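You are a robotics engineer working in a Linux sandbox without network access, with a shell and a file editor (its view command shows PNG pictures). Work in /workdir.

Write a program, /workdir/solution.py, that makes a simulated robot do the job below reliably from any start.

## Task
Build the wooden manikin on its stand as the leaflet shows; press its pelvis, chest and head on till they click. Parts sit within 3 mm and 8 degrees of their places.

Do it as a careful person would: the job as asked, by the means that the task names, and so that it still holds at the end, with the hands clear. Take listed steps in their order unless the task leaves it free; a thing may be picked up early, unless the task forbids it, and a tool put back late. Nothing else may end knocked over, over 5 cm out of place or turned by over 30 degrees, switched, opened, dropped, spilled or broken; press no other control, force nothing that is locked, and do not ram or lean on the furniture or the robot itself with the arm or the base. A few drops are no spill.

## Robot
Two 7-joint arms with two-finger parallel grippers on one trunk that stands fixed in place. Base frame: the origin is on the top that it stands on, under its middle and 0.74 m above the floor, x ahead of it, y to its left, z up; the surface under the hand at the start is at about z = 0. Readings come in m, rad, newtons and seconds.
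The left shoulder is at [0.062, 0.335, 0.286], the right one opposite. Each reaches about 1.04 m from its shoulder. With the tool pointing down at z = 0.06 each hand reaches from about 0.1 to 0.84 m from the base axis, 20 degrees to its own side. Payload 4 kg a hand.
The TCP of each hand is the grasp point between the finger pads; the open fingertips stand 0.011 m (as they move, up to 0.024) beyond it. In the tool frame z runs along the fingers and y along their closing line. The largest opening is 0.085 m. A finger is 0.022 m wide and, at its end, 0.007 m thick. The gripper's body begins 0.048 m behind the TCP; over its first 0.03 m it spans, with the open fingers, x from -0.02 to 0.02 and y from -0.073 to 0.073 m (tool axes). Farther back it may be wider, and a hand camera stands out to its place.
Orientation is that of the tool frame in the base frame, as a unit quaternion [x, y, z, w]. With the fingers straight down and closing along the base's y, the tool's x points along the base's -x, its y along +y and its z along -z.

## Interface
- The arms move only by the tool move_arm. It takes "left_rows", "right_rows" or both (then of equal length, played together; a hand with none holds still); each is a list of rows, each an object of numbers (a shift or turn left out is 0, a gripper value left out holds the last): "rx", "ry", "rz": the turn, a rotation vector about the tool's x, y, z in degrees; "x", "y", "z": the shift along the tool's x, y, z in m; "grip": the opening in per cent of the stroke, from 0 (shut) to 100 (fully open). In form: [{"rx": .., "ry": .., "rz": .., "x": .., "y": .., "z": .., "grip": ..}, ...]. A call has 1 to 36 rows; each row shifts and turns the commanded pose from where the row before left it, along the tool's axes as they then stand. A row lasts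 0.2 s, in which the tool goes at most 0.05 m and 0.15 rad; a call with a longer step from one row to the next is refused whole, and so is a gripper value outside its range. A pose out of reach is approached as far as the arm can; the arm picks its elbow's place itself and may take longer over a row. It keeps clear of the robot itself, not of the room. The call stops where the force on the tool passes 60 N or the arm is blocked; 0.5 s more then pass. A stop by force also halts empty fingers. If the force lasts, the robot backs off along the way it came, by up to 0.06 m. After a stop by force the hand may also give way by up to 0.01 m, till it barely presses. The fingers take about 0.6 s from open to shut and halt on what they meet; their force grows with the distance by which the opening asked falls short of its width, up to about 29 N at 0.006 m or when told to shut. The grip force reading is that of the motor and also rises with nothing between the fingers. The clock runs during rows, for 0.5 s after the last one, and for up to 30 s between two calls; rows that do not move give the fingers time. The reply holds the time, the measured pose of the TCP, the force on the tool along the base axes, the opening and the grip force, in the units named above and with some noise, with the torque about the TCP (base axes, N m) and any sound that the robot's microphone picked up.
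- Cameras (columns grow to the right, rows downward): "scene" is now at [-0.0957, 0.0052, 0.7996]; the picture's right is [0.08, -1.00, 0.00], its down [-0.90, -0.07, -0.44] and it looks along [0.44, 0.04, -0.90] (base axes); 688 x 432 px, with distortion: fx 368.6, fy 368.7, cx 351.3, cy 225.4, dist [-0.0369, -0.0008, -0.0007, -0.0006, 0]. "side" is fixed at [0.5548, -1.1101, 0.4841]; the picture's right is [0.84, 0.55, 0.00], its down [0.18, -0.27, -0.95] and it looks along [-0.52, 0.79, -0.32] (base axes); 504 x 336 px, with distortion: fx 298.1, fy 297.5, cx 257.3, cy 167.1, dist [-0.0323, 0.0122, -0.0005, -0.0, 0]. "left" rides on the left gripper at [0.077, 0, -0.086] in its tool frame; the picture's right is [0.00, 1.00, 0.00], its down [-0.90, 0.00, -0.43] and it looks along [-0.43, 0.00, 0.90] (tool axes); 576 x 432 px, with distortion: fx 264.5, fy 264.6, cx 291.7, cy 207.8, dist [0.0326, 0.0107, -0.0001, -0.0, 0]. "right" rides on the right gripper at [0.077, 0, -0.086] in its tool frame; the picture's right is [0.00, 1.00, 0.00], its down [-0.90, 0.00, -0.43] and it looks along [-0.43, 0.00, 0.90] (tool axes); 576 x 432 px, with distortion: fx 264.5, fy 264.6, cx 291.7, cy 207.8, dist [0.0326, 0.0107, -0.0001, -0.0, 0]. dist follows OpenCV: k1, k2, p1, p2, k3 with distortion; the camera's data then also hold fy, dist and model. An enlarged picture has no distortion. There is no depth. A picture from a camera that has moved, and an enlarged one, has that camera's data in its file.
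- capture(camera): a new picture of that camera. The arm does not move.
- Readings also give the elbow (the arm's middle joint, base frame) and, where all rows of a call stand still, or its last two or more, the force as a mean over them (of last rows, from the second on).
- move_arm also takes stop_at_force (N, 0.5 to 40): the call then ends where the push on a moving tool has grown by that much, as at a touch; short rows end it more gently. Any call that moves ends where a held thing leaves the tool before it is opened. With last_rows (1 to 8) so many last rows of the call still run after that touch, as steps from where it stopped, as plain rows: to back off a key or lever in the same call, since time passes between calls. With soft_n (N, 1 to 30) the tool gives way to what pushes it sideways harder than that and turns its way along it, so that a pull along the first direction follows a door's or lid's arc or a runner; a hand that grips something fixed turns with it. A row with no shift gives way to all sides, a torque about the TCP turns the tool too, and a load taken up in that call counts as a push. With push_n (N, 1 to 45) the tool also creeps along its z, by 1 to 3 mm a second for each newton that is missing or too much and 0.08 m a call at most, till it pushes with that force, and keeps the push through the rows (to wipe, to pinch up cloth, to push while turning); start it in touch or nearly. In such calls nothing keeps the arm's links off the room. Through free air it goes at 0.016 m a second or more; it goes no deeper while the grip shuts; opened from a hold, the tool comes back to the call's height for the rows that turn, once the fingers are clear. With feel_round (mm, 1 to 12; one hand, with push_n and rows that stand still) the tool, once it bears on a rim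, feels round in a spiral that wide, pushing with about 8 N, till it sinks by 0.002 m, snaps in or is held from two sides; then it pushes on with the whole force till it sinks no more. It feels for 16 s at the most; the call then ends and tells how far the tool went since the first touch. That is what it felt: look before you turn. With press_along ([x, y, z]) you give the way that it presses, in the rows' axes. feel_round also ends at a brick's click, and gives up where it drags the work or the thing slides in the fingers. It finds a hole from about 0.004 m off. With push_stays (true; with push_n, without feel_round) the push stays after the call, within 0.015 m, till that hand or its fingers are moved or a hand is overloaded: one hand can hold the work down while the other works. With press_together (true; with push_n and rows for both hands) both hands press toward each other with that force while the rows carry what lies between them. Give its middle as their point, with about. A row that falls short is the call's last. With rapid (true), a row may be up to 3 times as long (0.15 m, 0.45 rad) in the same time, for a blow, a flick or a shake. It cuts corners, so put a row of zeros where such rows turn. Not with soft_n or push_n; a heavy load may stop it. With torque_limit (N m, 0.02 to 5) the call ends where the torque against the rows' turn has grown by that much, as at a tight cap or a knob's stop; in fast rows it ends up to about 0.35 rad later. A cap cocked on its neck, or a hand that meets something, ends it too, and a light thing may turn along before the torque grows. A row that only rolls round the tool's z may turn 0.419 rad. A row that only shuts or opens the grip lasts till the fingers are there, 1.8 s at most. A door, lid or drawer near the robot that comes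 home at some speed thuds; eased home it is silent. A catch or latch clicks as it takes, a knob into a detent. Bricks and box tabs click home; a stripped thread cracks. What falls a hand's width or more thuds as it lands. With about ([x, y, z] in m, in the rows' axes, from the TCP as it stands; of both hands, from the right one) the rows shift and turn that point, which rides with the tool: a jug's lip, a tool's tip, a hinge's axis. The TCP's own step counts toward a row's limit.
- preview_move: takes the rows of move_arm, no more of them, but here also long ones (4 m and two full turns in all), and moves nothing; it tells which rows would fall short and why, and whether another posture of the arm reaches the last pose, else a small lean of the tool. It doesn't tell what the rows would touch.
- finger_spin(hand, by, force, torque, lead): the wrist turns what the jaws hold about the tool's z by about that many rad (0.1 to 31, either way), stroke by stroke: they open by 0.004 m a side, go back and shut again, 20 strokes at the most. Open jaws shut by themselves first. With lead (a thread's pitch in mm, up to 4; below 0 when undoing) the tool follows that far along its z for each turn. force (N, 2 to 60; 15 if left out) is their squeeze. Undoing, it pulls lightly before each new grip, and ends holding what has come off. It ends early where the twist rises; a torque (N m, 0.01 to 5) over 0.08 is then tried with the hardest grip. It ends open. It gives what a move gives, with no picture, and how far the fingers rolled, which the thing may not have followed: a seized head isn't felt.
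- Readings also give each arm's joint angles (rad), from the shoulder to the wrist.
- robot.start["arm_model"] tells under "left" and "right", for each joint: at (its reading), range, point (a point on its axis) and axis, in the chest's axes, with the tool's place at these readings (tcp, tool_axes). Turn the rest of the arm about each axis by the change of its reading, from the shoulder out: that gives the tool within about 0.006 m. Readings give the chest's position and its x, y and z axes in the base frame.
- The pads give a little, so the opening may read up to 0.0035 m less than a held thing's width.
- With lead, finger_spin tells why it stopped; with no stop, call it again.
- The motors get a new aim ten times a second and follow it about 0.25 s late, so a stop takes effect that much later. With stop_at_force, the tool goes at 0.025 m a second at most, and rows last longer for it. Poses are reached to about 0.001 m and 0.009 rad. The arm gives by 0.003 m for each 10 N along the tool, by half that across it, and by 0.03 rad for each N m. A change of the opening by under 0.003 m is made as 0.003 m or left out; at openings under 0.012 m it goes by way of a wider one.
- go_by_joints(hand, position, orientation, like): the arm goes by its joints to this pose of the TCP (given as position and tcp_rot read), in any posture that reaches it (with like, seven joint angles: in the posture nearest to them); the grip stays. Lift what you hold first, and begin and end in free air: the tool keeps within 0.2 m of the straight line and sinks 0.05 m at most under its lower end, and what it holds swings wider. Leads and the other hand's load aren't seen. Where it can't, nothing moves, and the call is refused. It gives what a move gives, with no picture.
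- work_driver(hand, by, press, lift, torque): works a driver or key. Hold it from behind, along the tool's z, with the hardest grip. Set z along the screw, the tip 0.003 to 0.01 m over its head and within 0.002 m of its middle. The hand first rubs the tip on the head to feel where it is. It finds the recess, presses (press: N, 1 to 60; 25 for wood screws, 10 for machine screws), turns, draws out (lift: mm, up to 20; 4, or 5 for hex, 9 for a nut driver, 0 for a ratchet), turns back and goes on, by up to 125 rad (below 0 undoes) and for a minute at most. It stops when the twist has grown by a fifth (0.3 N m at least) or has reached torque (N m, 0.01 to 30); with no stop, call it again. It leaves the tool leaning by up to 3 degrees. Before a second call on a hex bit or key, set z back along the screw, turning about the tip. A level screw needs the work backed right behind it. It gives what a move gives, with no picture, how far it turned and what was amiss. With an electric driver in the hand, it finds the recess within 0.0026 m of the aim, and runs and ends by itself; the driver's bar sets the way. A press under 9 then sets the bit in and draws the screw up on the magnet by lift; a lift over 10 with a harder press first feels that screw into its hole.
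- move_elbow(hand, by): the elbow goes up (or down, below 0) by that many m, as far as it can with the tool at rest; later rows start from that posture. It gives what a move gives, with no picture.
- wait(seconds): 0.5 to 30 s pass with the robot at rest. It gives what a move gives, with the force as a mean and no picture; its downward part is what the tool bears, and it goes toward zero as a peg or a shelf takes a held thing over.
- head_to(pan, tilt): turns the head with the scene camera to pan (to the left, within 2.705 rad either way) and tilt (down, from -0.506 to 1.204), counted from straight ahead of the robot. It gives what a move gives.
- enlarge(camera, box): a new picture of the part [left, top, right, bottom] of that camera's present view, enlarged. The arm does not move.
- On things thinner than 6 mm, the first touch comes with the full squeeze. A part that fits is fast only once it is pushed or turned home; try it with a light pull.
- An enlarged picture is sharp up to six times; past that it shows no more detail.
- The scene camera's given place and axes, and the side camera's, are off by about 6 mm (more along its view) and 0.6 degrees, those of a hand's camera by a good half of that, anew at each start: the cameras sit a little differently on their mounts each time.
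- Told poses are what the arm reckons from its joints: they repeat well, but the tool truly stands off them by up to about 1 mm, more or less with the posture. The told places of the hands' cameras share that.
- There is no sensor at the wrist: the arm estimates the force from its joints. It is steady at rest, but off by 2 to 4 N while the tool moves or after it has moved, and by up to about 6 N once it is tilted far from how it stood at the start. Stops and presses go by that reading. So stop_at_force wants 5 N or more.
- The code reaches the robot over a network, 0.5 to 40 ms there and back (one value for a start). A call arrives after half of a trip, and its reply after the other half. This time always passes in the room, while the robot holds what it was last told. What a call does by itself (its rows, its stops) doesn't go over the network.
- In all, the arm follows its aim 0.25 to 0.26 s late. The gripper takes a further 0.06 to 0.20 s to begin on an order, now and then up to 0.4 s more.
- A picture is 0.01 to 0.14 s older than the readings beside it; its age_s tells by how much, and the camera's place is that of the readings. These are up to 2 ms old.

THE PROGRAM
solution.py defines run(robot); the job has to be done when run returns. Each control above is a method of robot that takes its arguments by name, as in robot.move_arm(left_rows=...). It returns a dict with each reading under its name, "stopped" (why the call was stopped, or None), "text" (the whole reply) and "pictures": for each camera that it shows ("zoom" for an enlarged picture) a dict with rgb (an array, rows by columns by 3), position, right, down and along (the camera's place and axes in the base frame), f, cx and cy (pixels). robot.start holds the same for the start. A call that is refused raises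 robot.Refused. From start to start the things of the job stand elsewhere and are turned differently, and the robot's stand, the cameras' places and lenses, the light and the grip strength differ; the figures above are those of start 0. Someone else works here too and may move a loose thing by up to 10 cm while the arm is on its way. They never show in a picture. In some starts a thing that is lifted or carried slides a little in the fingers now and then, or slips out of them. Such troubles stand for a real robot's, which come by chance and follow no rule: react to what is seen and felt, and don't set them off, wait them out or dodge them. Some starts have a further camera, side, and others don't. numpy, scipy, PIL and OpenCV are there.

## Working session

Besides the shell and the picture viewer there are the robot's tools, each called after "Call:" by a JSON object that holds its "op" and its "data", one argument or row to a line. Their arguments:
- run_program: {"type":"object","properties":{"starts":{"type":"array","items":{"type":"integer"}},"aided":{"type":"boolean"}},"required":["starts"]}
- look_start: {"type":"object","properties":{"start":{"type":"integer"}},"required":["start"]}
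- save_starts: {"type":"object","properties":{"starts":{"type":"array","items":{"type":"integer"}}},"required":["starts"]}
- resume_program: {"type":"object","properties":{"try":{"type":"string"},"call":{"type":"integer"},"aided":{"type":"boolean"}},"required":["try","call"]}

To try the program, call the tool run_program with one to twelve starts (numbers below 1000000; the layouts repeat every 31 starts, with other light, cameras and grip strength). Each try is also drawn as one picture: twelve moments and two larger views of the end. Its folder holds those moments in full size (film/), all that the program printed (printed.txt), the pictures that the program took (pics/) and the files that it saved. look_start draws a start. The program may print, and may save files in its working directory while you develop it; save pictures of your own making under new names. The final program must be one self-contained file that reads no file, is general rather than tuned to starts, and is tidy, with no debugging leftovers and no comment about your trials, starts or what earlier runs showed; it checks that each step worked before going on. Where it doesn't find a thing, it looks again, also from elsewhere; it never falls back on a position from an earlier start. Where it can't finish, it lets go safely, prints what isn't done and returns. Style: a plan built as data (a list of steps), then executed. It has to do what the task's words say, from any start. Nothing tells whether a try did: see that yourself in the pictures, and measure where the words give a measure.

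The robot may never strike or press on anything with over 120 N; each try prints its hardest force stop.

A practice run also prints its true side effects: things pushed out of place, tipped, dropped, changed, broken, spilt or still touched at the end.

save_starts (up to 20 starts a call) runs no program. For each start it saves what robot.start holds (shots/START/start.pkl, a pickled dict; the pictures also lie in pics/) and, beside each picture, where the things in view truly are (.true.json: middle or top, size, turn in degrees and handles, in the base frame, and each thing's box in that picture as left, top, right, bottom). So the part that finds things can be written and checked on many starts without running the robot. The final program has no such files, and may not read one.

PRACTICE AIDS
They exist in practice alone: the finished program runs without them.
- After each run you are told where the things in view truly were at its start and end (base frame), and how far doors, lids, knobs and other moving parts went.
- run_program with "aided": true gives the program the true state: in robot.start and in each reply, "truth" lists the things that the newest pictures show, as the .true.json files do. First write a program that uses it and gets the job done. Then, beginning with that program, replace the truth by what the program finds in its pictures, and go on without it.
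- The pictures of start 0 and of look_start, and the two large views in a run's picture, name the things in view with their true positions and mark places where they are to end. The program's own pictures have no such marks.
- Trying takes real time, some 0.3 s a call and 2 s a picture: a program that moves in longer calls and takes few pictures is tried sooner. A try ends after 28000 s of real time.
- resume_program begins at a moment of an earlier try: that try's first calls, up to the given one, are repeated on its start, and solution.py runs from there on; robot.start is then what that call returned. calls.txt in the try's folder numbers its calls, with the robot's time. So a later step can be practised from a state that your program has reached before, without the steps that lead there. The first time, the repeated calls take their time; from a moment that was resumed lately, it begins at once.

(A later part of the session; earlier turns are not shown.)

```bash
cd /workdir; cat dev/g_plan.py
```

```text
from f_room import *


# ---------------------------------------------------------------- choosing a grasp

PAD_WIDTH, PAD_LENGTH = 0.022, 0.037
FINGERTIPS = np.array([(x * PAD_WIDTH / 2, y, 0) for x in (-1, 1) for y in (-0.01, -0.001, 0.001, 0.01)])
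SAFE_HEIGHT, LEAST_LIFT = 0.10, 0.03


def aloft(tool, balls, least=0.01):
    """The pose over this one from which long moves can start."""
    return raised(tool, max(SAFE_HEIGHT - np.min(apply(tool, balls[:, :3])[:, 2] - balls[:, 3]), least))


def way_in(tool, balls, back):
    """From the free air down, and then along the fingers to the pose."""
    stage = tool @ shift(-back * EZ)
    return [aloft(stage, balls), stage, tool]


def swept(way):
    return np.concatenate([way[:1]] + [line_of(a, b, 0.008) for a, b in zip(way, way[1:])])


def symmetries(kind):
    count = kind.turns or 36
    return frame(rot(EZ, np.arange(count) * 2 * np.pi / count))


def shortfall(value, wish, scale):
    return (np.maximum(wish - value, 0) / scale) ** 2


def lean(tools):
    return angle_between(tools[..., :3, 2], -EZ)


def finger_axes(closing, down, rng):
    """Tool axes that close along these lines, with the fingers coming from above or aslant."""
    closing = closing * rng.choice((-1, 1), (len(closing), 1))
    along = rot(closing, rng.uniform(-75, 75, len(closing)) * DEG) @ unit(down - closing * (closing @ down)[:, None])[..., None]
    return np.stack([np.cross(closing, along[..., 0]), closing, along[..., 0]], -1)


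def skin_from(kind, tools):
    """The x, y and z of a part's skin in the axes of each tool."""
    points = thinned(kind.skin, 0.0035).astype(np.float32)
    return np.moveaxis((points - np.float32(tools[:, None, :3, 3])) @ np.float32(tools[:, :3, :3]), -1, 0)


def under_pads(x, z, more=0.0):
    """Which points lie between the pads, counted from the middle of the fingertips."""
    return (np.abs(x) < PAD_WIDTH / 2 + more) & (z < more) & (z > -PAD_LENGTH)


def needed_lift(room, tips, widths):
    """How far the fingertips must be raised to be clear of what lies under them."""
    corners = apply(tips, FINGERTIPS + np.sign(FINGERTIPS) * EY * widths[:, None, None] / 2)
    return np.maximum(np.max(room.floor(corners) - corners[..., 2], 1) + room.rng.uniform(0.001, 0.003, len(tips)), 0)


def grips_at(tips, widths):
    """The part's poses in the tool's axes, from those of the fingertips in the part's axes."""
    return inverse(tips @ shift(-finger_reach(np.minimum(widths, FULL_GAP))[:, None] * EZ))


def proper_grips(room, part, count):
    """Random pinches at a part's holds: its poses in the tool's axes, its widths, and their costs."""
    kind, rng, down = part.kind, room.rng, -part.pose[2, :3]
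    holds = [kind.holds[i] for i in rng.integers(len(kind.holds), size=count)]
    start, end = (np.array([getattr(hold, name) for hold in holds]) * MM for name in ("start", "end"))
    across = np.cross(EZ, down + 0.08 * rng.standard_t(2, (count, 3)))
    closing = unit([any_way if hold.closing is None else hold.closing for hold, any_way in zip(holds, across)])
    spots = frame(finger_axes(closing, down, rng), start + rng.random((count, 1)) * (end - start))
    x, y, z = skin_from(kind, spots)
    meant = 2 * np.max(np.abs(y) * (np.hypot(x, z) < 0.005), 1)
    reach = np.c_[rng.triangular(-0.008, 0, 0.008, count), np.zeros(count), rng.uniform(0.002, 0.014, count)]
    sinking = down @ spots[:, :3, :3] * (1, 0, 1)
    reach -= sinking * (needed_lift(room, part.pose @ spots @ shift(reach), meant) / np.maximum(norm(sinking) ** 2, 0.5))[:, None]
    aside, _, bite = reach.T
    width = 2 * np.max(np.abs(y) * under_pads(x - aside[:, None], z - bite[:, None]), 1).astype(float)
    cost = np.array([hold.cost for hold in holds]) + shortfall(np.minimum(bite, PAD_WIDTH / 2 - np.abs(aside)), 0.008, 0.004)
    good = (bite > 0.001) & (np.abs(aside) < 0.009) & (width < meant + 0.0025) & (width < 0.07) & (np.abs(closing @ down) < 0.6)
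    return grips_at(spots @ shift(reach), width)[good], width[good], cost[good]


def makeshift_grips(room, part, count):
    """The same for pinches anywhere, if the pads meet the part at two spots that face each other and are not steep."""
    kind, rng, down = part.kind, room.rng, -part.pose[2, :3]
    closing = unit(unit(np.cross(down, rng.normal(0, 1, (count, 3)))) + down * rng.normal(0, 0.25, (count, 1)))
    tips = frame(finger_axes(closing, down, rng), kind.skin[rng.integers(len(kind.skin), size=count)])
    tips, width = tips @ shift(rng.uniform((-0.008, 0, 0.002), (0.008, 0, 0.016), (count, 3))), None
    for _ in range(3):
        if width is not None:
            tips = shift(-down * needed_lift(room, part.pose @ tips, width)[:, None]) @ tips
        x, y, z = skin_from(kind, tips)
        heights = np.where(under_pads(x, z), [y, -y], np.float32(-0.1))
        sides = heights.max(2)
        tips, width = tips @ shift((sides[0] - sides[1])[:, None] / 2 * EY), np.maximum(sides.sum(0), 0).astype(float)
    touching = heights > sides[..., None] - 0.0007
    spots = np.stack([np.sum(touching * each, 2) / touching.sum(2) for each in (x, z)], -1)
    askew = norm(spots[0] - spots[1]) / np.maximum(width, 0.001)
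    steep = np.max(np.where(under_pads(x, z, 0.004), [y, -y], np.float32(-0.1)).max(2) - sides, 0) / 0.004
    edge = np.minimum(PAD_WIDTH / 2 - np.abs(spots[..., 0]), -spots[..., 1]).min(0)
    cost = 3 + (askew / 0.25) ** 2 + (steep / 0.2) ** 2 + shortfall(edge, 0.005, 0.003)
    good = (width > 0.005) & (width < 0.076) & (askew < 0.5) & (steep < 0.45)
    return grips_at(tips, width)[good], width[good], cost[good]


SAMPLERS = (proper_grips, makeshift_grips)


@dataclass
class Target:
    """Where a part is to go: its pose there, and from how high above it comes straight down."""
    pose: np.ndarray
    rise: float
    turns: np.ndarray           # those that leave it as good as it is


@dataclass
class Delivery:
    """How a held part gets to its target, and the hand away from it."""
    pose: np.ndarray            # the part's, turned as suits the hand
    way: list                   # of the tool, to where the part hovers over its place
    posture: np.ndarray         # at the way's start
    gap: float                  # the opening that lets it go
    cost: float


@dataclass
class Grasp:
    arm: Arm
    part: Body
    grip: np.ndarray            # the part's pose in the tool's axes
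    width: float
    gap: float                  # the opening with which the hand comes
    posture: np.ndarray         # at the start of its way in
    target: Target
    cost: float


class Planner:
    """Chooses how one arm takes a part and brings it to a target."""

    def __init__(self, room, arm, part, target, instead_of=None, ease=0.0):
        self.room, self.arm, self.part, self.target = room, arm, part, target
        self.ease = ease * 0.002            # how much of the usual margins may be used up,
        self.slack = 0.1 - 0.05 * ease      # in the room and in the joints
        self.ground = room.ground()
        self.before = room.things(arm, without=[part, instead_of], extra=[part], parked=True)
        self.carrying = room.things(arm, without=[part, instead_of], parked=True)
        self.after = room.things(arm, without=[part, instead_of], extra=[Body(part.kind, target.pose)], parked=True)
        self.poses = target.pose @ target.turns

    def tightness(self, things, tools, balls):
        """The cost of passing so near to other things and to the ground; inf where it is too near."""
        free, height = things.gap_at(tools, balls, 0.007), self.ground.gap_at(tools, balls, 0.003)
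        cost = shortfall(free, 0.007, 0.003) + shortfall(height, 0.003, 0.002)
        return np.where(np.minimum(free, height) > 0.001 - self.ease, cost, np.inf)

    def best_opening(self, things, tools, widths):
        """For each pose the opening that leaves the most room, and its cost."""
        gaps, costs = np.zeros(len(tools)), np.full(len(tools), np.inf)
        open_ones = np.arange(len(tools))
        for room in (0.0025, 0.0045, 0.007):
            if len(open_ones):
                cost = self.tightness(things, tools[open_ones], np.array([hand_balls(width + 2 * room) for width in widths[open_ones]]))
                better = cost < costs[open_ones]
                open_ones = open_ones[better]
                gaps[open_ones], costs[open_ones] = np.minimum(widths[open_ones] + 2 * room, FULL_GAP), cost[better]
        return gaps, costs

    def best_release(self, tools, widths):
        """For each pose at the target the opening that lets the part go, and the cost of the hand's being there, shut or open."""
        gaps, costs = self.best_opening(self.after, tools, widths)
        if len(tools):
            costs = np.maximum(costs, self.tightness(self.carrying, tools, np.array([hand_balls(width) for width in widths])))
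        return gaps, costs

    def rough_cost(self, tools, things):
        """How awkward the poses are for the arm; inf where they are out of reach or the hand's body has no room."""
        cost = np.full(len(tools), np.inf)
        maybe = np.flatnonzero((lean(tools) < 100 * DEG) & self.arm.within_reach(tools))
        if len(maybe):
            maybe = maybe[things.plus([TABLE]).gap_at(tools[maybe], HAND_BODY, 0.005) > 0.004 - self.ease]
        if len(maybe):
            cost[maybe] = self.arm.rough_postures(tools[maybe], READY, SWIVELS[::2], self.slack)[1].min(1)
        return cost + shortfall(-lean(tools), -45 * DEG, 40 * DEG)

    def delivery(self, grip, width, pose, gap):
        """The delivery with this grip and turn if its whole way is clear, else None."""
        hand, load = hand_balls(width), carried_balls(self.part.kind, grip)
        both, tool = np.concatenate([hand, load]), pose @ inverse(grip)
        way = way_in(raised(tool, self.target.rise), both, 0.06)
        out = way_in(tool, hand_balls(gap), 0.05)
        cost = max(self.tightness(self.carrying, swept(way + [tool]), hand).max(),
                   self.tightness(self.after, swept(out), hand_balls(gap)).max())
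        if cost == np.inf or self.carrying.gap_at(swept(way), load).min() < 0.003 - self.ease:
            return None
        posture = self.arm.posture_for(np.array(way + out), self.carrying, 0.008 - 5 * self.ease, self.slack)
        if posture is None or self.carrying.gap_at(np.array([way[0], out[0]]), both).min() < 0.012 - 4 * self.ease:
            return None
        return Delivery(pose, way, posture, gap, cost)

    def deliver(self, grip, width):
        """The best delivery of a part that is in the hand already, or None."""
        tools = self.poses @ inverse(grip)
        awkward = self.rough_cost(tools, self.after)
        gaps, tight = self.best_release(tools, np.full(len(tools), width))
        best, limit = None, np.inf
        for i in np.argsort(awkward + tight):
            found = awkward[i] + tight[i] < limit and self.delivery(grip, width, self.poses[i], gaps[i])
            if found and awkward[i] + found.cost < limit:
                best, limit = found, awkward[i] + found.cost - 0.1
        return best

    def pickup(self, grip, width, gap):
        """The posture from which the hand gets to this grip and away with the part, or None."""
        tool, hand = self.part.pose @ inverse(grip), hand_balls(gap)
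        way = way_in(tool, hand, 0.045)
        both = np.concatenate([hand_balls(width), carried_balls(self.part.kind, grip)])
        lift = [tool, aloft(tool, both, LEAST_LIFT)]
        if (self.tightness(self.before, swept(way), hand).max() == np.inf
                or self.carrying.gap_at(swept(lift), hand_balls(width)).min() < 0.001
                or min(self.before.gap_at(way[0], hand), self.carrying.gap_at(lift[1], both)) < 0.012 - 4 * self.ease):
            return None
        return self.arm.posture_for(np.array(way + lift), self.carrying, 0.004 - self.ease, self.slack)

    def grasp(self, sampler, count, limit):
        """The best of so many random grasps that allows a delivery and costs less than the limit, or None."""
        grips, widths, costs = sampler(self.room, self.part, count)
        picks = self.part.pose @ inverse(grips)
        costs += self.rough_cost(picks, self.before)
        which = np.repeat(np.flatnonzero(costs < limit), min(len(self.poses), 3))
        poses = self.poses[(np.arange(len(which)) * 13) % len(self.poses)]
        seats = poses @ inverse(grips[which])
        costs = costs[which] + self.rough_cost(seats, self.after)
        order, best = np.argsort(costs), None
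        for batch in (order[first:first + 80] for first in range(0, len(order), 80)):
            batch = batch[costs[batch] < limit]
            gaps, more = self.best_opening(self.before, picks[which[batch]], widths[which[batch]])
            total = costs[batch] + more
            batch, gaps, total = batch[total < limit], gaps[total < limit], total[total < limit]
            releases, tight = self.best_release(seats[batch], widths[which[batch]])
            for j in np.argsort(total + tight)[:8]:
                i = which[batch[j]]
                posture = self.pickup(grips[i], widths[i], gaps[j]) if total[j] + tight[j] < limit else None
                delivery = posture is not None and self.delivery(grips[i], widths[i], poses[batch[j]], releases[j])
                if delivery and total[j] + delivery.cost < limit:
                    best = Grasp(self.arm, self.part, grips[i], widths[i], gaps[j], posture, self.target, total[j] + delivery.cost)
                    limit = best.cost - 0.2
        return best


def best_grasp(room, parts, target, counts=(600, 3000), limit=12.0, instead_of=None, ease=0, sampler=proper_grips):
    """The best way for either arm to bring one of the parts to the target, or None."""
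    planners, best = [Planner(room, arm, part, target, instead_of, ease) for part in parts for arm in room.arms], None
    for count in counts:
        for planner in planners:
            best = planner.grasp(sampler, count, limit if best is None else best.cost - 0.2) or best
        if best is not None and best.cost < 2.5:
            break
    return best


def resting_places(room, part, downs):
    """Random poses in which the part would rest on a free, level spot, with one of these directions down."""
    kind, things = part.kind, room.things(room.arms[0], without=[part], parked=True)
    centre = room.stand.pose[:2, 3]
    for _ in range(2000):
        spot = room.rng.uniform((0.14, centre[1] - 0.4), (0.45, centre[1] + 0.33))
        beyond = min([(np.abs(place(inverse(pose), (*spot, 0))[:2]) - half[:2]).max() for pose, half in room.boards], default=1)
        if abs(beyond) > kind.radius and norm(spot - centre) > 0.12:
            turn = rot(EZ, room.rng.uniform(0, 2 * np.pi)) @ turn_onto(downs[room.rng.integers(len(downs))], -EZ)
            height = BOARD_HEIGHT * (beyond < 0) - ((kind.corners - kind.middle) @ turn[2]).min()
            pose = frame(turn, np.r_[spot, height] - turn @ kind.middle)
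            if things.gap_at(pose, kind.balls) > 0.015:
                yield Target(pose, 0.008, symmetries(kind) if kind.turns or turn[2, 2] > 0.999 else np.eye(4)[None])


def best_detour(room, part, target, limit, sampler, ease=0):
    """A grasp that sets the part down somewhere else: where the target, if there is one, is in good reach."""
    best = None
    for tries, rest in zip(range(120), resting_places(room, part, part.kind.rests[:2] + [-part.pose[2, :3]])):
        onward = 0.0
        if target is not None:
            second = best_grasp(room, [Body(part.kind, rest.pose)], target, (500,), 4.5, part)
            onward = np.inf if second is None else second.cost
        first = onward < limit and best_grasp(room, [part], rest, (1200,), limit - onward, ease=ease, sampler=sampler)
        if first:
            first.cost += onward
            best, limit = first, first.cost - 0.2
        if best is not None and tries > 4 * best.cost:
            break
    return best
```

```bash
cd /workdir; cat dev/h_job.py
```

```text
from g_plan import *


# ---------------------------------------------------------------- the plan

@dataclass(eq=False)
class Put:
    """Puts a part on the peg or pegs of the parts under it. Figures are in mm, in the stand's axes."""
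    kind: Kind
    side: float
    height: float
    peg: float                  # how far the peg stands up into the part
    on: tuple = ()              # the steps whose parts bear it; the stand, if none
    turned: bool = False
    snaps: bool = False
    drop: float = 0.6           # how far over its seat it is let go

    @property
    def seat(self):
        return frame(rot(EZ, np.pi * self.turned), np.array([self.side, 0, self.height]) * MM)

    def stack(self):
        """This step and all whose parts bear its part."""
        return {self}.union(*(below.stack() for below in self.on))

    def do(self, builder):
        return builder.put(self)

    def __str__(self):
        return f"put on the {('', 'left ', 'right ')[int(np.sign(self.side))]}{self.kind.name}"


@dataclass(eq=False)
class Press:
    """Presses a part home till it clicks."""
    put: Put

    def do(self, builder):
        return builder.press(self.put)

    def __str__(self):
        return f"press the {self.put.kind.name} till it clicks"


@dataclass(eq=False)
class Chore:
    """A step that handles no part."""
    words: str
    do: callable

    def __str__(self):
        return self.words


def make_plan():
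    feet = [Put(FOOT, side * 17, 0, 6.5) for side in (1, -1)]
    shins = [Put(SHIN, foot.side, 22, 10, (foot,)) for foot in feet]
    thighs = [Put(THIGH, shin.side, 83, 10, (shin,)) for shin in shins]
    pelvis = Put(PELVIS, 0, 146, 16, tuple(thighs), snaps=True)
    waist = Put(WAIST, 0, 179, 30, (pelvis,))
    chest = Put(CHEST, 0, 197, 12, (pelvis,), snaps=True)
    head = Put(HEAD, 0, 257, 11, (chest,), snaps=True)
    upper_arms = [Put(UPPER_ARM, side * 38, 235, 8.5, (chest,), side < 0) for side in (1, -1)]
    forearms = [Put(FOREARM, np.sign(upper.side) * 93, 236.1, 10, (upper,), drop=2.0) for upper in upper_arms]
    return [Chore("find the stand", Builder.get_ready), Chore("find the parts", Builder.survey),
            *feet, *shins, *thighs, pelvis, Press(pelvis), waist, chest, Press(chest), head, Press(head), *upper_arms, *forearms,
            Chore("look the figure over", Builder.inspect), Chore("take the hands away", Builder.leave)]


# ---------------------------------------------------------------- taking and setting down

def first_of(results):
    """Of results that are worked out as they are needed, the first that is not None."""
    return next(filter(None, results), None)


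def yaw_of(pose):
    return np.arctan2(pose[1, 0] - pose[0, 1], pose[0, 0] + pose[1, 1])


def nearest_twin(pose, kind, like):
    """Of the poses in which a part looks the same, the one that is turned most like another."""
    twins = pose @ symmetries(kind)
    return twins[np.einsum("nij,ij->n", twins[:, :3, :3], like[:3, :3]).argmax()]


def skew(pose, kind, like):
    """By what angle a part is turned from a pose, as far as that shows."""
    return norm(offset(nearest_twin(pose, kind, like), like)[3:]) if kind.turns else angle_between(pose[:3, 2], like[:3, 2])


def apart(a, b):
    """The farthest that a point of a part moves between two poses."""
    return norm(apply(a.pose, a.kind.core) - apply(b.pose, a.kind.core)).max()


def surroundings(body, margin=0.006):
    return body.middle + (body.skin[::20] - body.middle) * (1 + margin / body.kind.radius)


def likeliest(fits):
    """Of fits that are made as they are needed, the first, unless another is clearly better."""
    best = None
    for result in fits:
        if best is None or result.merit() > best.merit() + 10 + 0.1 * best.hits[:, 0].sum():
            best = result
        if best.accord() > 0.85:
            break
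    return best


SLIPS = [(turn * DEG, drop * MM) for turn in (0, 15, -15, 30, -30, 50, -50, 75, -75) for drop in (0, 4, 9)]


class Handler:
    """Takes loose parts and sets them down."""

    def __init__(self, room):
        self.room = room
        self.lay = None             # the downward direction, in its own axes, of the part last taken

    def others(self, *bodies):
        return [body for body in self.room.loose + self.room.built if body not in bodies]

    def check_unmoved(self, arm, part):
        """Makes sure that the parts round this one still lie where they were seen."""
        near = [body for body in self.room.loose if norm(body.middle - part.middle) < 0.17]
        view = self.room.look(arm, np.concatenate([surroundings(body) for body in near]))
        for body in near if view else []:
            points = apply(body.pose, body.kind.core)
            points = points[view.shows(points) & ~hidden(view.pose[:3, 3], points, view.screens, 0.004)]
            if len(points) > 0.5 * len(body.kind.core) and sample(view.wood, view.project(points)[None]).mean() < 0.5:
                raise Trouble(f"the {body.kind.name} is no longer where it was")

    def pick(self, grasp):
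        room, arm, part = self.room, grasp.arm, grasp.part
        room.park(room.other(arm))
        arm.grip(grasp.gap)
        above, stage, tool = way_in(part.pose @ inverse(grasp.grip), hand_balls(grasp.gap), 0.045)
        arm.travel(grasp.posture, room.airspace(arm), above)
        self.check_unmoved(arm, part)
        views = [room.look(arm, surroundings(part))]
        arm.enter(stage)
        views.append(room.look(arm, surroundings(part)))
        result = fit([view for view in views if view], [part], [slack_at_rest(part) * (0.7, 0.7, 0.2, 0.3, 0.3, 0.4)], self.others(part))
        if result.support() < 0.5 or result.hits[-1, 0] < 0.4 * result.counts[-1, 0]:
            raise Trouble(f"the {part.kind.name} does not lie as it seemed to")
        seen = result.bodies[0]
        turn = np.clip(offset(seen.pose, part.pose)[5], -6 * DEG, 6 * DEG)
        tool = frame(rot(EZ, turn), seen.middle) @ shift(-part.middle) @ tool
        part.pose = seen.pose
        arm.slide(tool @ shift(-0.02 * EZ))
        arm.glide(tool, stop_at_force=8)
        if norm(arm.pose[:3, 3] - tool[:3, 3]) > 0.002:
            raise Trouble(f"the fingers met something beside the {part.kind.name}")
        arm.grip(0)
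        if abs(arm.gap - grasp.width + 0.001) > 0.004:
            arm.grip(grasp.gap)
            raise Trouble(f"the fingers did not close on the {part.kind.name}")
        grip = inverse(arm.pose) @ part.pose
        grip[1, 3] += place(grasp.grip, part.kind.middle)[1] - place(grip, part.kind.middle)[1]
        arm.load = Body(part.kind, grip)
        room.loose.remove(part)
        self.lay = -part.pose[2, :3]
        arm.trail = [aloft(arm.aim, arm.tool_balls(), LEAST_LIFT)]
        arm.slide(raised(arm.aim, 0.012), step=0.004)
        arm.withdraw()
        self.check_load(arm)

    def fit_load(self, arm, views):
        """The held part, in the tool's axes, as the views show it; it may have turned and sunk between the pads."""
        views = [view.within(arm.pose) for view in views if view]
        others = [Body(body.kind, inverse(arm.pose) @ body.pose) for body in self.others()]
        pinch, sag = shift((0, 0, finger_reach(arm.gap) - 0.008)), -arm.pose[2, :3] * (1, 0, 1)
        guesses = (shift(drop * sag) @ pinch @ frame(rot(EY, turn)) @ inverse(pinch) @ arm.load.pose for turn, drop in SLIPS)
        best = likeliest(fit(views, [Body(arm.load.kind, pose)], [spread((1.5, 1, 1.5), (3, 8, 3))], others, 0.003, 6) for pose in guesses)
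        return best.bodies[0] if best.accord() > 0.65 else arm.load

    def check_load(self, arm):
        """Looks how the part sits in the fingers now; if it seems to have slid, the other hand's camera has a say."""
        if not arm.holding:
            raise Trouble(f"the {arm.load.kind.name} has left the fingers")
        room, points = self.room, surroundings(arm.carried, 0.012)
        views = [room.look(arm, points)]
        load = self.fit_load(arm, views)
        if apart(load, arm.load) > 0.003:
            views.append(room.watch(room.other(arm), points, views))
            room.park(room.other(arm))
            load = self.fit_load(arm, views)
        arm.load = load

    def delivery(self, arm, target):
        """How the held part gets to the target, if need be with thinner margins than were planned; or None."""
        return first_of(Planner(self.room, arm, arm.carried, target, ease=ease).deliver(arm.load.pose, arm.gap + 0.001) for ease in (0, 1))

    def bring(self, arm, target):
        """Carries the part till it hovers over the target, and gives the delivery."""
        for _ in range(5):
            load, delivery = arm.load, self.delivery(arm, target)
            if delivery is None:
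                break
            arm.travel(delivery.posture, self.room.airspace(arm), delivery.way[0])
            arm.enter(delivery.way[1])
            self.check_load(arm)
            if apart(arm.load, load) < 0.003:
                arm.enter(delivery.way[2])
                return delivery
            arm.withdraw()
        raise Trouble(f"the {arm.load.kind.name} cannot be brought to its place as it is held")

    def let_go(self, arm, gap):
        """Opens the fingers, and lays the hand's way out."""
        arm.grip(gap)
        arm.load = None
        arm.trail = way_in(arm.aim, hand_balls(gap), 0.05)[:2]

    def set_down(self, arm, target):
        room = self.room
        delivery = self.bring(arm, target)
        lowest = delivery.pose @ inverse(arm.load.pose)
        arm.glide(raised(lowest, max(-0.0003, 0.0005 - room.ground().gap_at(lowest, hand_balls(delivery.gap)))), step=0.002, stop_at_force=5)
        if not arm.holding:
            raise Trouble(f"the {arm.load.kind.name} has left the fingers")
        part = arm.carried
        room.loose.append(part)
        self.let_go(arm, delivery.gap)
        arm.withdraw(1)
        views = [room.look(arm, surroundings(part, 0.012))]
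        arm.withdraw()
        views.append(room.look(arm, surroundings(part, 0.012)))
        result = fit([view for view in views if view], [part], [slack_at_rest(part) * (1, 1, 0.3, 0.5, 0.5, 1)], self.others(part))
        if result.support() < 0.7:
            raise Trouble(f"the {part.kind.name} did not stay as it was set down")
        part.pose = result.bodies[0].pose

    def put_aside(self, arm):
        """Sets the held part down on any free spot."""
        self.check_load(arm)
        part = arm.carried
        for downs, lift, limit in (([self.lay], 0, 3), (part.kind.rests, 0, 5), ([self.lay], 0.003, 9), (part.kind.rests, 0.008, 20)):
            for _, rest in zip(range(100), resting_places(self.room, part, downs)):
                rest = Target(raised(rest.pose, lift), rest.rise, symmetries(part.kind))
                delivery = self.delivery(arm, rest)
                if delivery is not None and delivery.cost < limit:
                    return self.set_down(arm, rest)
        raise Trouble(f"there is no place to set the {arm.load.kind.name} down")

    def free_hands(self):
        """Takes the hands back into the free air, and empties them."""
        for arm in self.room.arms:
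            if not arm.holding:
                arm.load = None
            if arm.trail:
                self.room.make_way(arm)
                arm.withdraw()
        for arm in self.room.arms:
            if arm.holding:
                self.room.park(self.room.other(arm))
                self.put_aside(arm)


# ---------------------------------------------------------------- building

HOVER = 0.007       # over the peg while the part is measured
NEAR = 0.002        # over the peg while it is brought in line
ENTRY = 0.0035      # how far the peg is in when that is first checked
TOLERANCE, TURN_TOLERANCE = 0.003, 6.5 * DEG
PATIENCE = 6        # troubles that one step may have
MISHAPS = (Trouble, ArithmeticError, LookupError, ValueError, cv2.error)


class Builder(Handler):
    """Carries out the plan's steps."""

    def __init__(self, room, plan):
        super().__init__(room)
        self.plan, self.done = plan, set()
        self.placed = {}            # for each step the part that it has put on
        self.clicks = {}            # for each step that was begun how many clicks were heard before it

    def pending(self):
        return [step for step in self.plan if step not in self.done]

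    def get_ready(self):
        room = self.room
        room.raise_hands()
        room.find_stand()
        for arm in sorted(room.arms, key=lambda arm: -norm(arm.chain.shoulder - room.stand.middle)):
            room.calibrate(arm)

    def survey(self):
        self.room.survey([step.kind for step in self.plan if isinstance(step, Put) and step not in self.placed])

    def bearers(self, step):
        return [self.placed[below] for below in step.on] or [self.room.stand]

    def place_of(self, step, bearers):
        """Where the step's part belongs, by where the things that bear it are."""
        seats = [below.seat for below in step.on] or [np.eye(4)]
        tips = [place(body.pose @ inverse(seat) @ step.seat, step.peg * MM * EZ) for body, seat in zip(bearers, seats)]
        yaw = yaw_of(self.room.stand.pose @ step.seat)
        if bearers[0].kind in (STAND, PELVIS, CHEST):
            bearer_yaw = yaw_of(bearers[0].pose @ inverse(seats[0]) @ step.seat)
            yaw = bearer_yaw + np.clip(wrap(yaw - bearer_yaw), -DEG, DEG)
        lean = turn_onto(EZ, bearers[0].pose[:3, 2]) if bearers[0].kind is UPPER_ARM else np.eye(3)
        return frame(lean @ rot(EZ, yaw), np.mean(tips, 0)) @ shift(-step.peg * MM * EZ)

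    def target_of(self, step):
        return Target(self.place_of(step, self.bearers(step)), step.peg * MM + HOVER, symmetries(step.kind))

    def choose(self, step, target, tries):
        """A grasp that brings a part of the step's kind to its place, or at least to where that gets easier."""
        parts = [body for body in self.room.loose if body.kind is step.kind]
        if not parts:
            raise Trouble(f"no {step.kind.name} is to be seen")
        best = best_grasp(self.room, parts, target)
        for sampler, part in product(SAMPLERS, parts):
            if best is None or best.cost > 7:
                best = best_detour(self.room, part, target, 16 if best is None else best.cost - 2, sampler) or best
        if best is None and tries > 1:
            best = best_grasp(self.room, parts, target, (12000,), 20, ease=1)
        best = best or self.clearing(parts, target, tries)
        if best is None:
            raise Trouble(f"no hand can take the {step.kind.name}")
        return best

    def clearing(self, parts, target, tries):
        """A grasp that moves one of the parts, or a neighbour of theirs or of the target, to any free spot; or None."""
        spots = [target.pose[:3, 3]] + [part.middle for part in parts]
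        distances = {body: norm((body.middle - spots)[:, :2]).min() for body in self.room.loose if body not in parts}
        movable = deque(parts + sorted((body for body in distances if distances[body] < 0.15), key=distances.get))
        movable.rotate(-tries)
        return first_of(best_detour(self.room, body, None, 20, sampler, ease) for body, ease, sampler in product(movable, (0, 1), SAMPLERS))

    def joint_points(self, step, part):
        """Points of a part and of what bears it, as far as they lie round the joint."""
        points = np.concatenate([surroundings(body) for body in [part] + self.bearers(step)])
        return points[norm(points - part.pose[:3, 3]) < 0.06]

    def measure(self, step, part, bearers, views, slack):
        """Fits a part and what bears it to the same pictures."""
        spreads = [slack] + [spread(1, 0.2 if body.kind is STAND else (0.7, 0.7, 1.5)) for body in bearers]
        others = self.others(self.placed.get(step), *self.bearers(step))
        return fit([view for view in views if view], [part] + bearers, spreads, others, 0.003)

    def sight(self, arm, step):
        """Measures the hovering part against its peg, from as many sides as it takes."""
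        room, part, watcher = self.room, arm.carried, self.room.other(arm)
        points = self.joint_points(step, part)
        seated = raised(arm.aim, -step.peg * MM - HOVER)
        keep_off = np.concatenate([np.c_[apply(pose, HAND_BULK[:, :3]), HAND_BULK[:, 3]] for pose in (seated, seated @ shift(-0.05 * EZ))])
        peg = place(room.stand.pose, (np.array([step.on[0].side if len(step.on) > 1 else step.side, 0, step.height + step.peg])) * MM)
        views, slack = [], spread((1.5, 1.5, 2.5), 4)
        for _ in range(5):
            views += filter(None, [room.watch(watcher, points, views, keep_off)])
            both = views + [room.look(arm, points)]
            result = self.measure(step, part, self.bearers(step), both, slack)
            if result.accord() < 0.7:
                slid = Body(step.kind, arm.pose @ self.fit_load(arm, both).pose)
                result = self.measure(step, slid, self.bearers(step), both, slack)
            if len(views) == 3 or min(result.accord(0), result.accord(1)) > 0.7 and result.doubt(peg) < 0.0001 + step.kind.play / 5:
                break
        if min(result.accord(0), result.accord(1)) < 0.45:
            raise Trouble(f"the {step.kind.name} or its peg is not where it should be")
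        return result

    def settle(self, arm, goal, play):
        """Brings the held part's mouth over the goal more finely than the arm's least step, by trying till it lands well."""
        start, origin = arm.exact_pose(), arm.pose
        aim, mouth, detour = goal @ inverse(arm.load.pose), arm.load.pose[:3, 3], []
        for tries in range(25):
            arm.slide(*detour, aim)
            now = arm.exact_pose()
            now = frame(now[:3, :3] @ start[:3, :3].T @ origin[:3, :3], origin[:3, 3] + now[:3, 3] - start[:3, 3])
            miss = (goal[:3, 3] - place(now, mouth)) * (1, 1, 0)
            off = np.abs(miss) > play * (0.4 + 0.02 * tries)
            if not off.any():
                break
            aim = shift(0.4 * miss * off) @ aim
            detour = [shift(off * self.room.rng.uniform(0.0012, 0.003, 3) * self.room.rng.choice((-1, 1), 3)) @ aim]
        return now

    def height_left(self, arm, step, bearers):
        """How far the held part still stands over its seat."""
        if not arm.holding:
            raise Trouble(f"the {step.kind.name} has left the fingers")
        points = self.joint_points(step, arm.carried)
        part, *bearers = self.measure(step, arm.carried, bearers, [self.room.look(each, points) for each in self.room.arms],
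                                      spread((0.5, 0.5, 2), 2)).bodies
        return part.pose[2, 3] - self.place_of(step, bearers)[2, 3]

    def thread(self, arm, step, feeling):
        """Lowers the hovering part over its peg; gives it as it will sit there, or None if it did not go on."""
        part, *bearers = self.sight(arm, step).bodies
        arm.load = Body(step.kind, inverse(arm.pose) @ part.pose)
        home = self.place_of(step, bearers)
        home = frame(rot(EZ, yaw_of(part.pose)), home[:3, 3]) if step.kind.turns == 0 else nearest_twin(home, step.kind, part.pose)
        now = self.settle(arm, home @ shift((step.peg * MM + NEAR) * EZ), step.kind.play)
        left = place(now, arm.load.pose[:3, 3])[2] - home[2, 3]
        arm.trail.append(raised(arm.aim, HOVER - NEAR))
        for height in (step.peg * MM - ENTRY, step.drop * MM):
            if left > height + 0.0005:
                arm.glide(shift((height - left) * home[:3, 2]) @ arm.aim, step=0.003, stop_at_force=6)
                left = self.height_left(arm, step, bearers)
            if left > height + 0.0022 and feeling and arm.force[2] > 4:
                arm.push(8, feel_round=2, press_along=(-arm.pose[2, :3]).tolist())
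                left = self.height_left(arm, step, bearers)
            if left > height + 0.0022:
                arm.withdraw(1)
                return None
        return Body(step.kind, home)

    def seat(self, arm, step, target):
        """Puts the held part on its peg and lets it go; gives views of it there."""
        room = self.room
        self.clicks[step] = room.link.clicks
        delivery = self.bring(arm, target)
        part = first_of(self.thread(arm, step, tries and step.kind is not FOREARM) for tries in range(4))
        if part is None:
            raise Trouble(f"the {step.kind.name} does not go on its peg")
        self.note(step, part)
        self.let_go(arm, delivery.gap)
        arm.withdraw(1)
        views = [room.look(each, self.joint_points(step, part)) for each in room.arms]
        room.make_way(arm)
        arm.withdraw()
        return [view for view in views if view]

    def note(self, step, part):
        """Takes note that the step's part is on."""
        part.pose = nearest_twin(part.pose, step.kind, self.room.stand.pose @ step.seat)
        self.placed[step] = part
        self.room.built.append(part)

    def reopen(self, step):
        """Takes note that the step's part is not in its place."""
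        self.room.built.remove(self.placed.pop(step))
        self.done -= {each for each in self.plan if getattr(each, "put", each) is step}

    def locate(self, step, part, views):
        """Fits a part on the figure; a forearm may be turned on its peg."""
        turns = (0, 30, -30, 60, -60, 90) if step.kind is FOREARM else (0,)
        guesses = (Body(step.kind, part.pose @ frame(rot(EZ, turn * DEG))) for turn in turns)
        slack = spread((0.7, 0.7, 2), (2, 2, 8 if step.kind is FOREARM else 2))
        return likeliest(self.measure(step, guess, self.bearers(step), views, slack) for guess in guesses)

    def check_seat(self, step, views):
        """Tells whether a part sits as it should, with more views where it seems not to. One that sits askew counts as loose again."""
        room, part = self.room, self.placed[step]
        for arm in [None] + room.arms:
            if arm is not None:
                room.park(room.other(arm))
                views = views + list(filter(None, [room.watch(arm, surroundings(part), views)]))
            result = self.locate(step, part, views)
            seen, *bearers = result.bodies
            home = self.place_of(step, bearers)
            off = norm((seen.pose[:3, 3] - home[:3, 3]) * (1, 1, 0.5 if step.snaps else 1))
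            right = off < TOLERANCE and skew(seen.pose, step.kind, home) < TURN_TOLERANCE
            if right and result.accord() > 0.7:
                break
        if result.accord() < 0.5:
            self.reopen(step)
            raise Trouble(f"the {step.kind.name} did not stay on its peg")
        part.pose = nearest_twin(seen.pose, step.kind, room.stand.pose @ step.seat)
        for body, fitted in zip(self.bearers(step), bearers):
            if body.kind is not STAND:
                body.pose = fitted.pose
        if not right:
            self.reopen(step)
            room.loose.append(part)
        return right

    def put(self, step):
        """Brings a part to its place, if need be by way of another spot."""
        views = []
        for tries in range(8):
            if step in self.placed and self.check_seat(step, views):
                return
            target = self.target_of(step)
            grasp = self.choose(step, target, tries)
            self.pick(grasp)
            if grasp.target is target:
                views = self.seat(grasp.arm, step, target)
            else:
                self.set_down(grasp.arm, grasp.target)
        raise Trouble(f"the {step.kind.name} does not get to its place")

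    def press(self, step):
        """Pushes on the part's top with the shut fingertips, harder and harder, till the click is heard."""
        room, part = self.room, self.placed[step]
        top = place(part.pose, part.kind.corners[:, 2].max() * EZ)
        tools = frame(rot(EZ, np.arange(24) * 15 * DEG) @ rot(EY, np.pi), top + (finger_reach(0) + 0.03) * EZ)
        for arm in sorted(room.arms, key=lambda arm: arm.rough_postures(tools, READY)[1].min()):
            room.park(room.other(arm))
            arm.grip(0)
            if arm.visit(tools, np.zeros(len(tools)), room.airspace(arm)):
                break
        else:
            raise Trouble(f"no hand gets over the {part.kind.name}")
        arm.enter(raised(arm.aim, -0.027))
        for force in (12, 20, 28, 36, 44):
            arm.push(force)
            if room.link.clicks > self.clicks[step]:
                break
        arm.withdraw()
        if room.link.clicks == self.clicks[step]:
            views = [room.watch(arm, self.joint_points(step, part), [])]
            seen, *bearers = self.measure(step, part, self.bearers(step), views, spread((0.5, 0.5, 2), 2)).bodies
            if seen.pose[2, 3] - self.place_of(step, bearers)[2, 3] > 0.0006:
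                raise Trouble(f"the {part.kind.name} does not click")
        part.pose[2, 3] = self.place_of(step, self.bearers(step))[2, 3]

    def review(self):
        """Looks at the figure, from more sides while a part is in doubt, and takes up again the steps whose parts are gone."""
        room, parts = self.room, dict(self.placed)
        for step in self.pending()[:1]:
            if step in self.clicks and step not in parts:
                parts[step] = Body(step.kind, self.target_of(step).pose)
        views, unsure, fits = [], list(parts), {}
        for arm in room.arms * 2:
            if unsure:
                room.park(room.other(arm))
                views += filter(None, [room.watch(arm, np.concatenate([surroundings(parts[step]) for step in unsure]), views)])
                fits.update({step: self.locate(step, parts[step], views) for step in unsure})
                borne = {below for step in fits if fits[step].accord() > 0.72 for below in step.stack()}
                unsure = [step for step in unsure if step not in borne]
        gone = [step for step in unsure if any(below in unsure and fits[below].accord() < 0.4 for below in step.stack())]
        for step in parts:
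            if step not in self.placed:
                if step not in unsure:
                    self.note(step, fits[step].bodies[0])
            elif step in gone:
                self.reopen(step)

    def inspect(self):
        """Makes sure that all parts are on, and that the forearms, which turn freely, have stayed as they were put."""
        count = len(self.placed)
        self.review()
        if len(self.placed) < count or not all(self.check_seat(step, []) for step in list(self.placed) if step.kind is FOREARM):
            raise Trouble("a part has left its place")

    def leave(self):
        for arm in self.room.arms:
            self.room.park(arm)

    def recover(self):
        """After a trouble: frees the hands and looks at everything anew."""
        self.free_hands()
        if self.plan[0] in self.done:
            self.review()
            self.survey()

    def give_up(self):
        """Sets down what is held if that can be done, and says what is left."""
        for action in (self.free_hands, self.free_hands, self.leave):
            try:
                action()
            except MISHAPS as trouble:
                print(f"While letting go: {trouble}.")
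        print("Not done: " + "; ".join(str(step) for step in self.pending()) + ".")

    def work(self):
        troubles, upset = Counter(), False
        while self.pending():
            step = self.pending()[0]
            try:
                if upset:
                    self.recover()
                    upset = False
                else:
                    step.do(self)
                    self.done.add(step)
            except MISHAPS as trouble:
                print(f"Trouble at '{step}': {trouble}.")
                troubles[step] += 1
                upset = True
                if troubles[step] > PATIENCE:
                    return self.give_up()
        print("The manikin is built.")


def run(robot):
    Builder(Room(robot), make_plan()).work()
```

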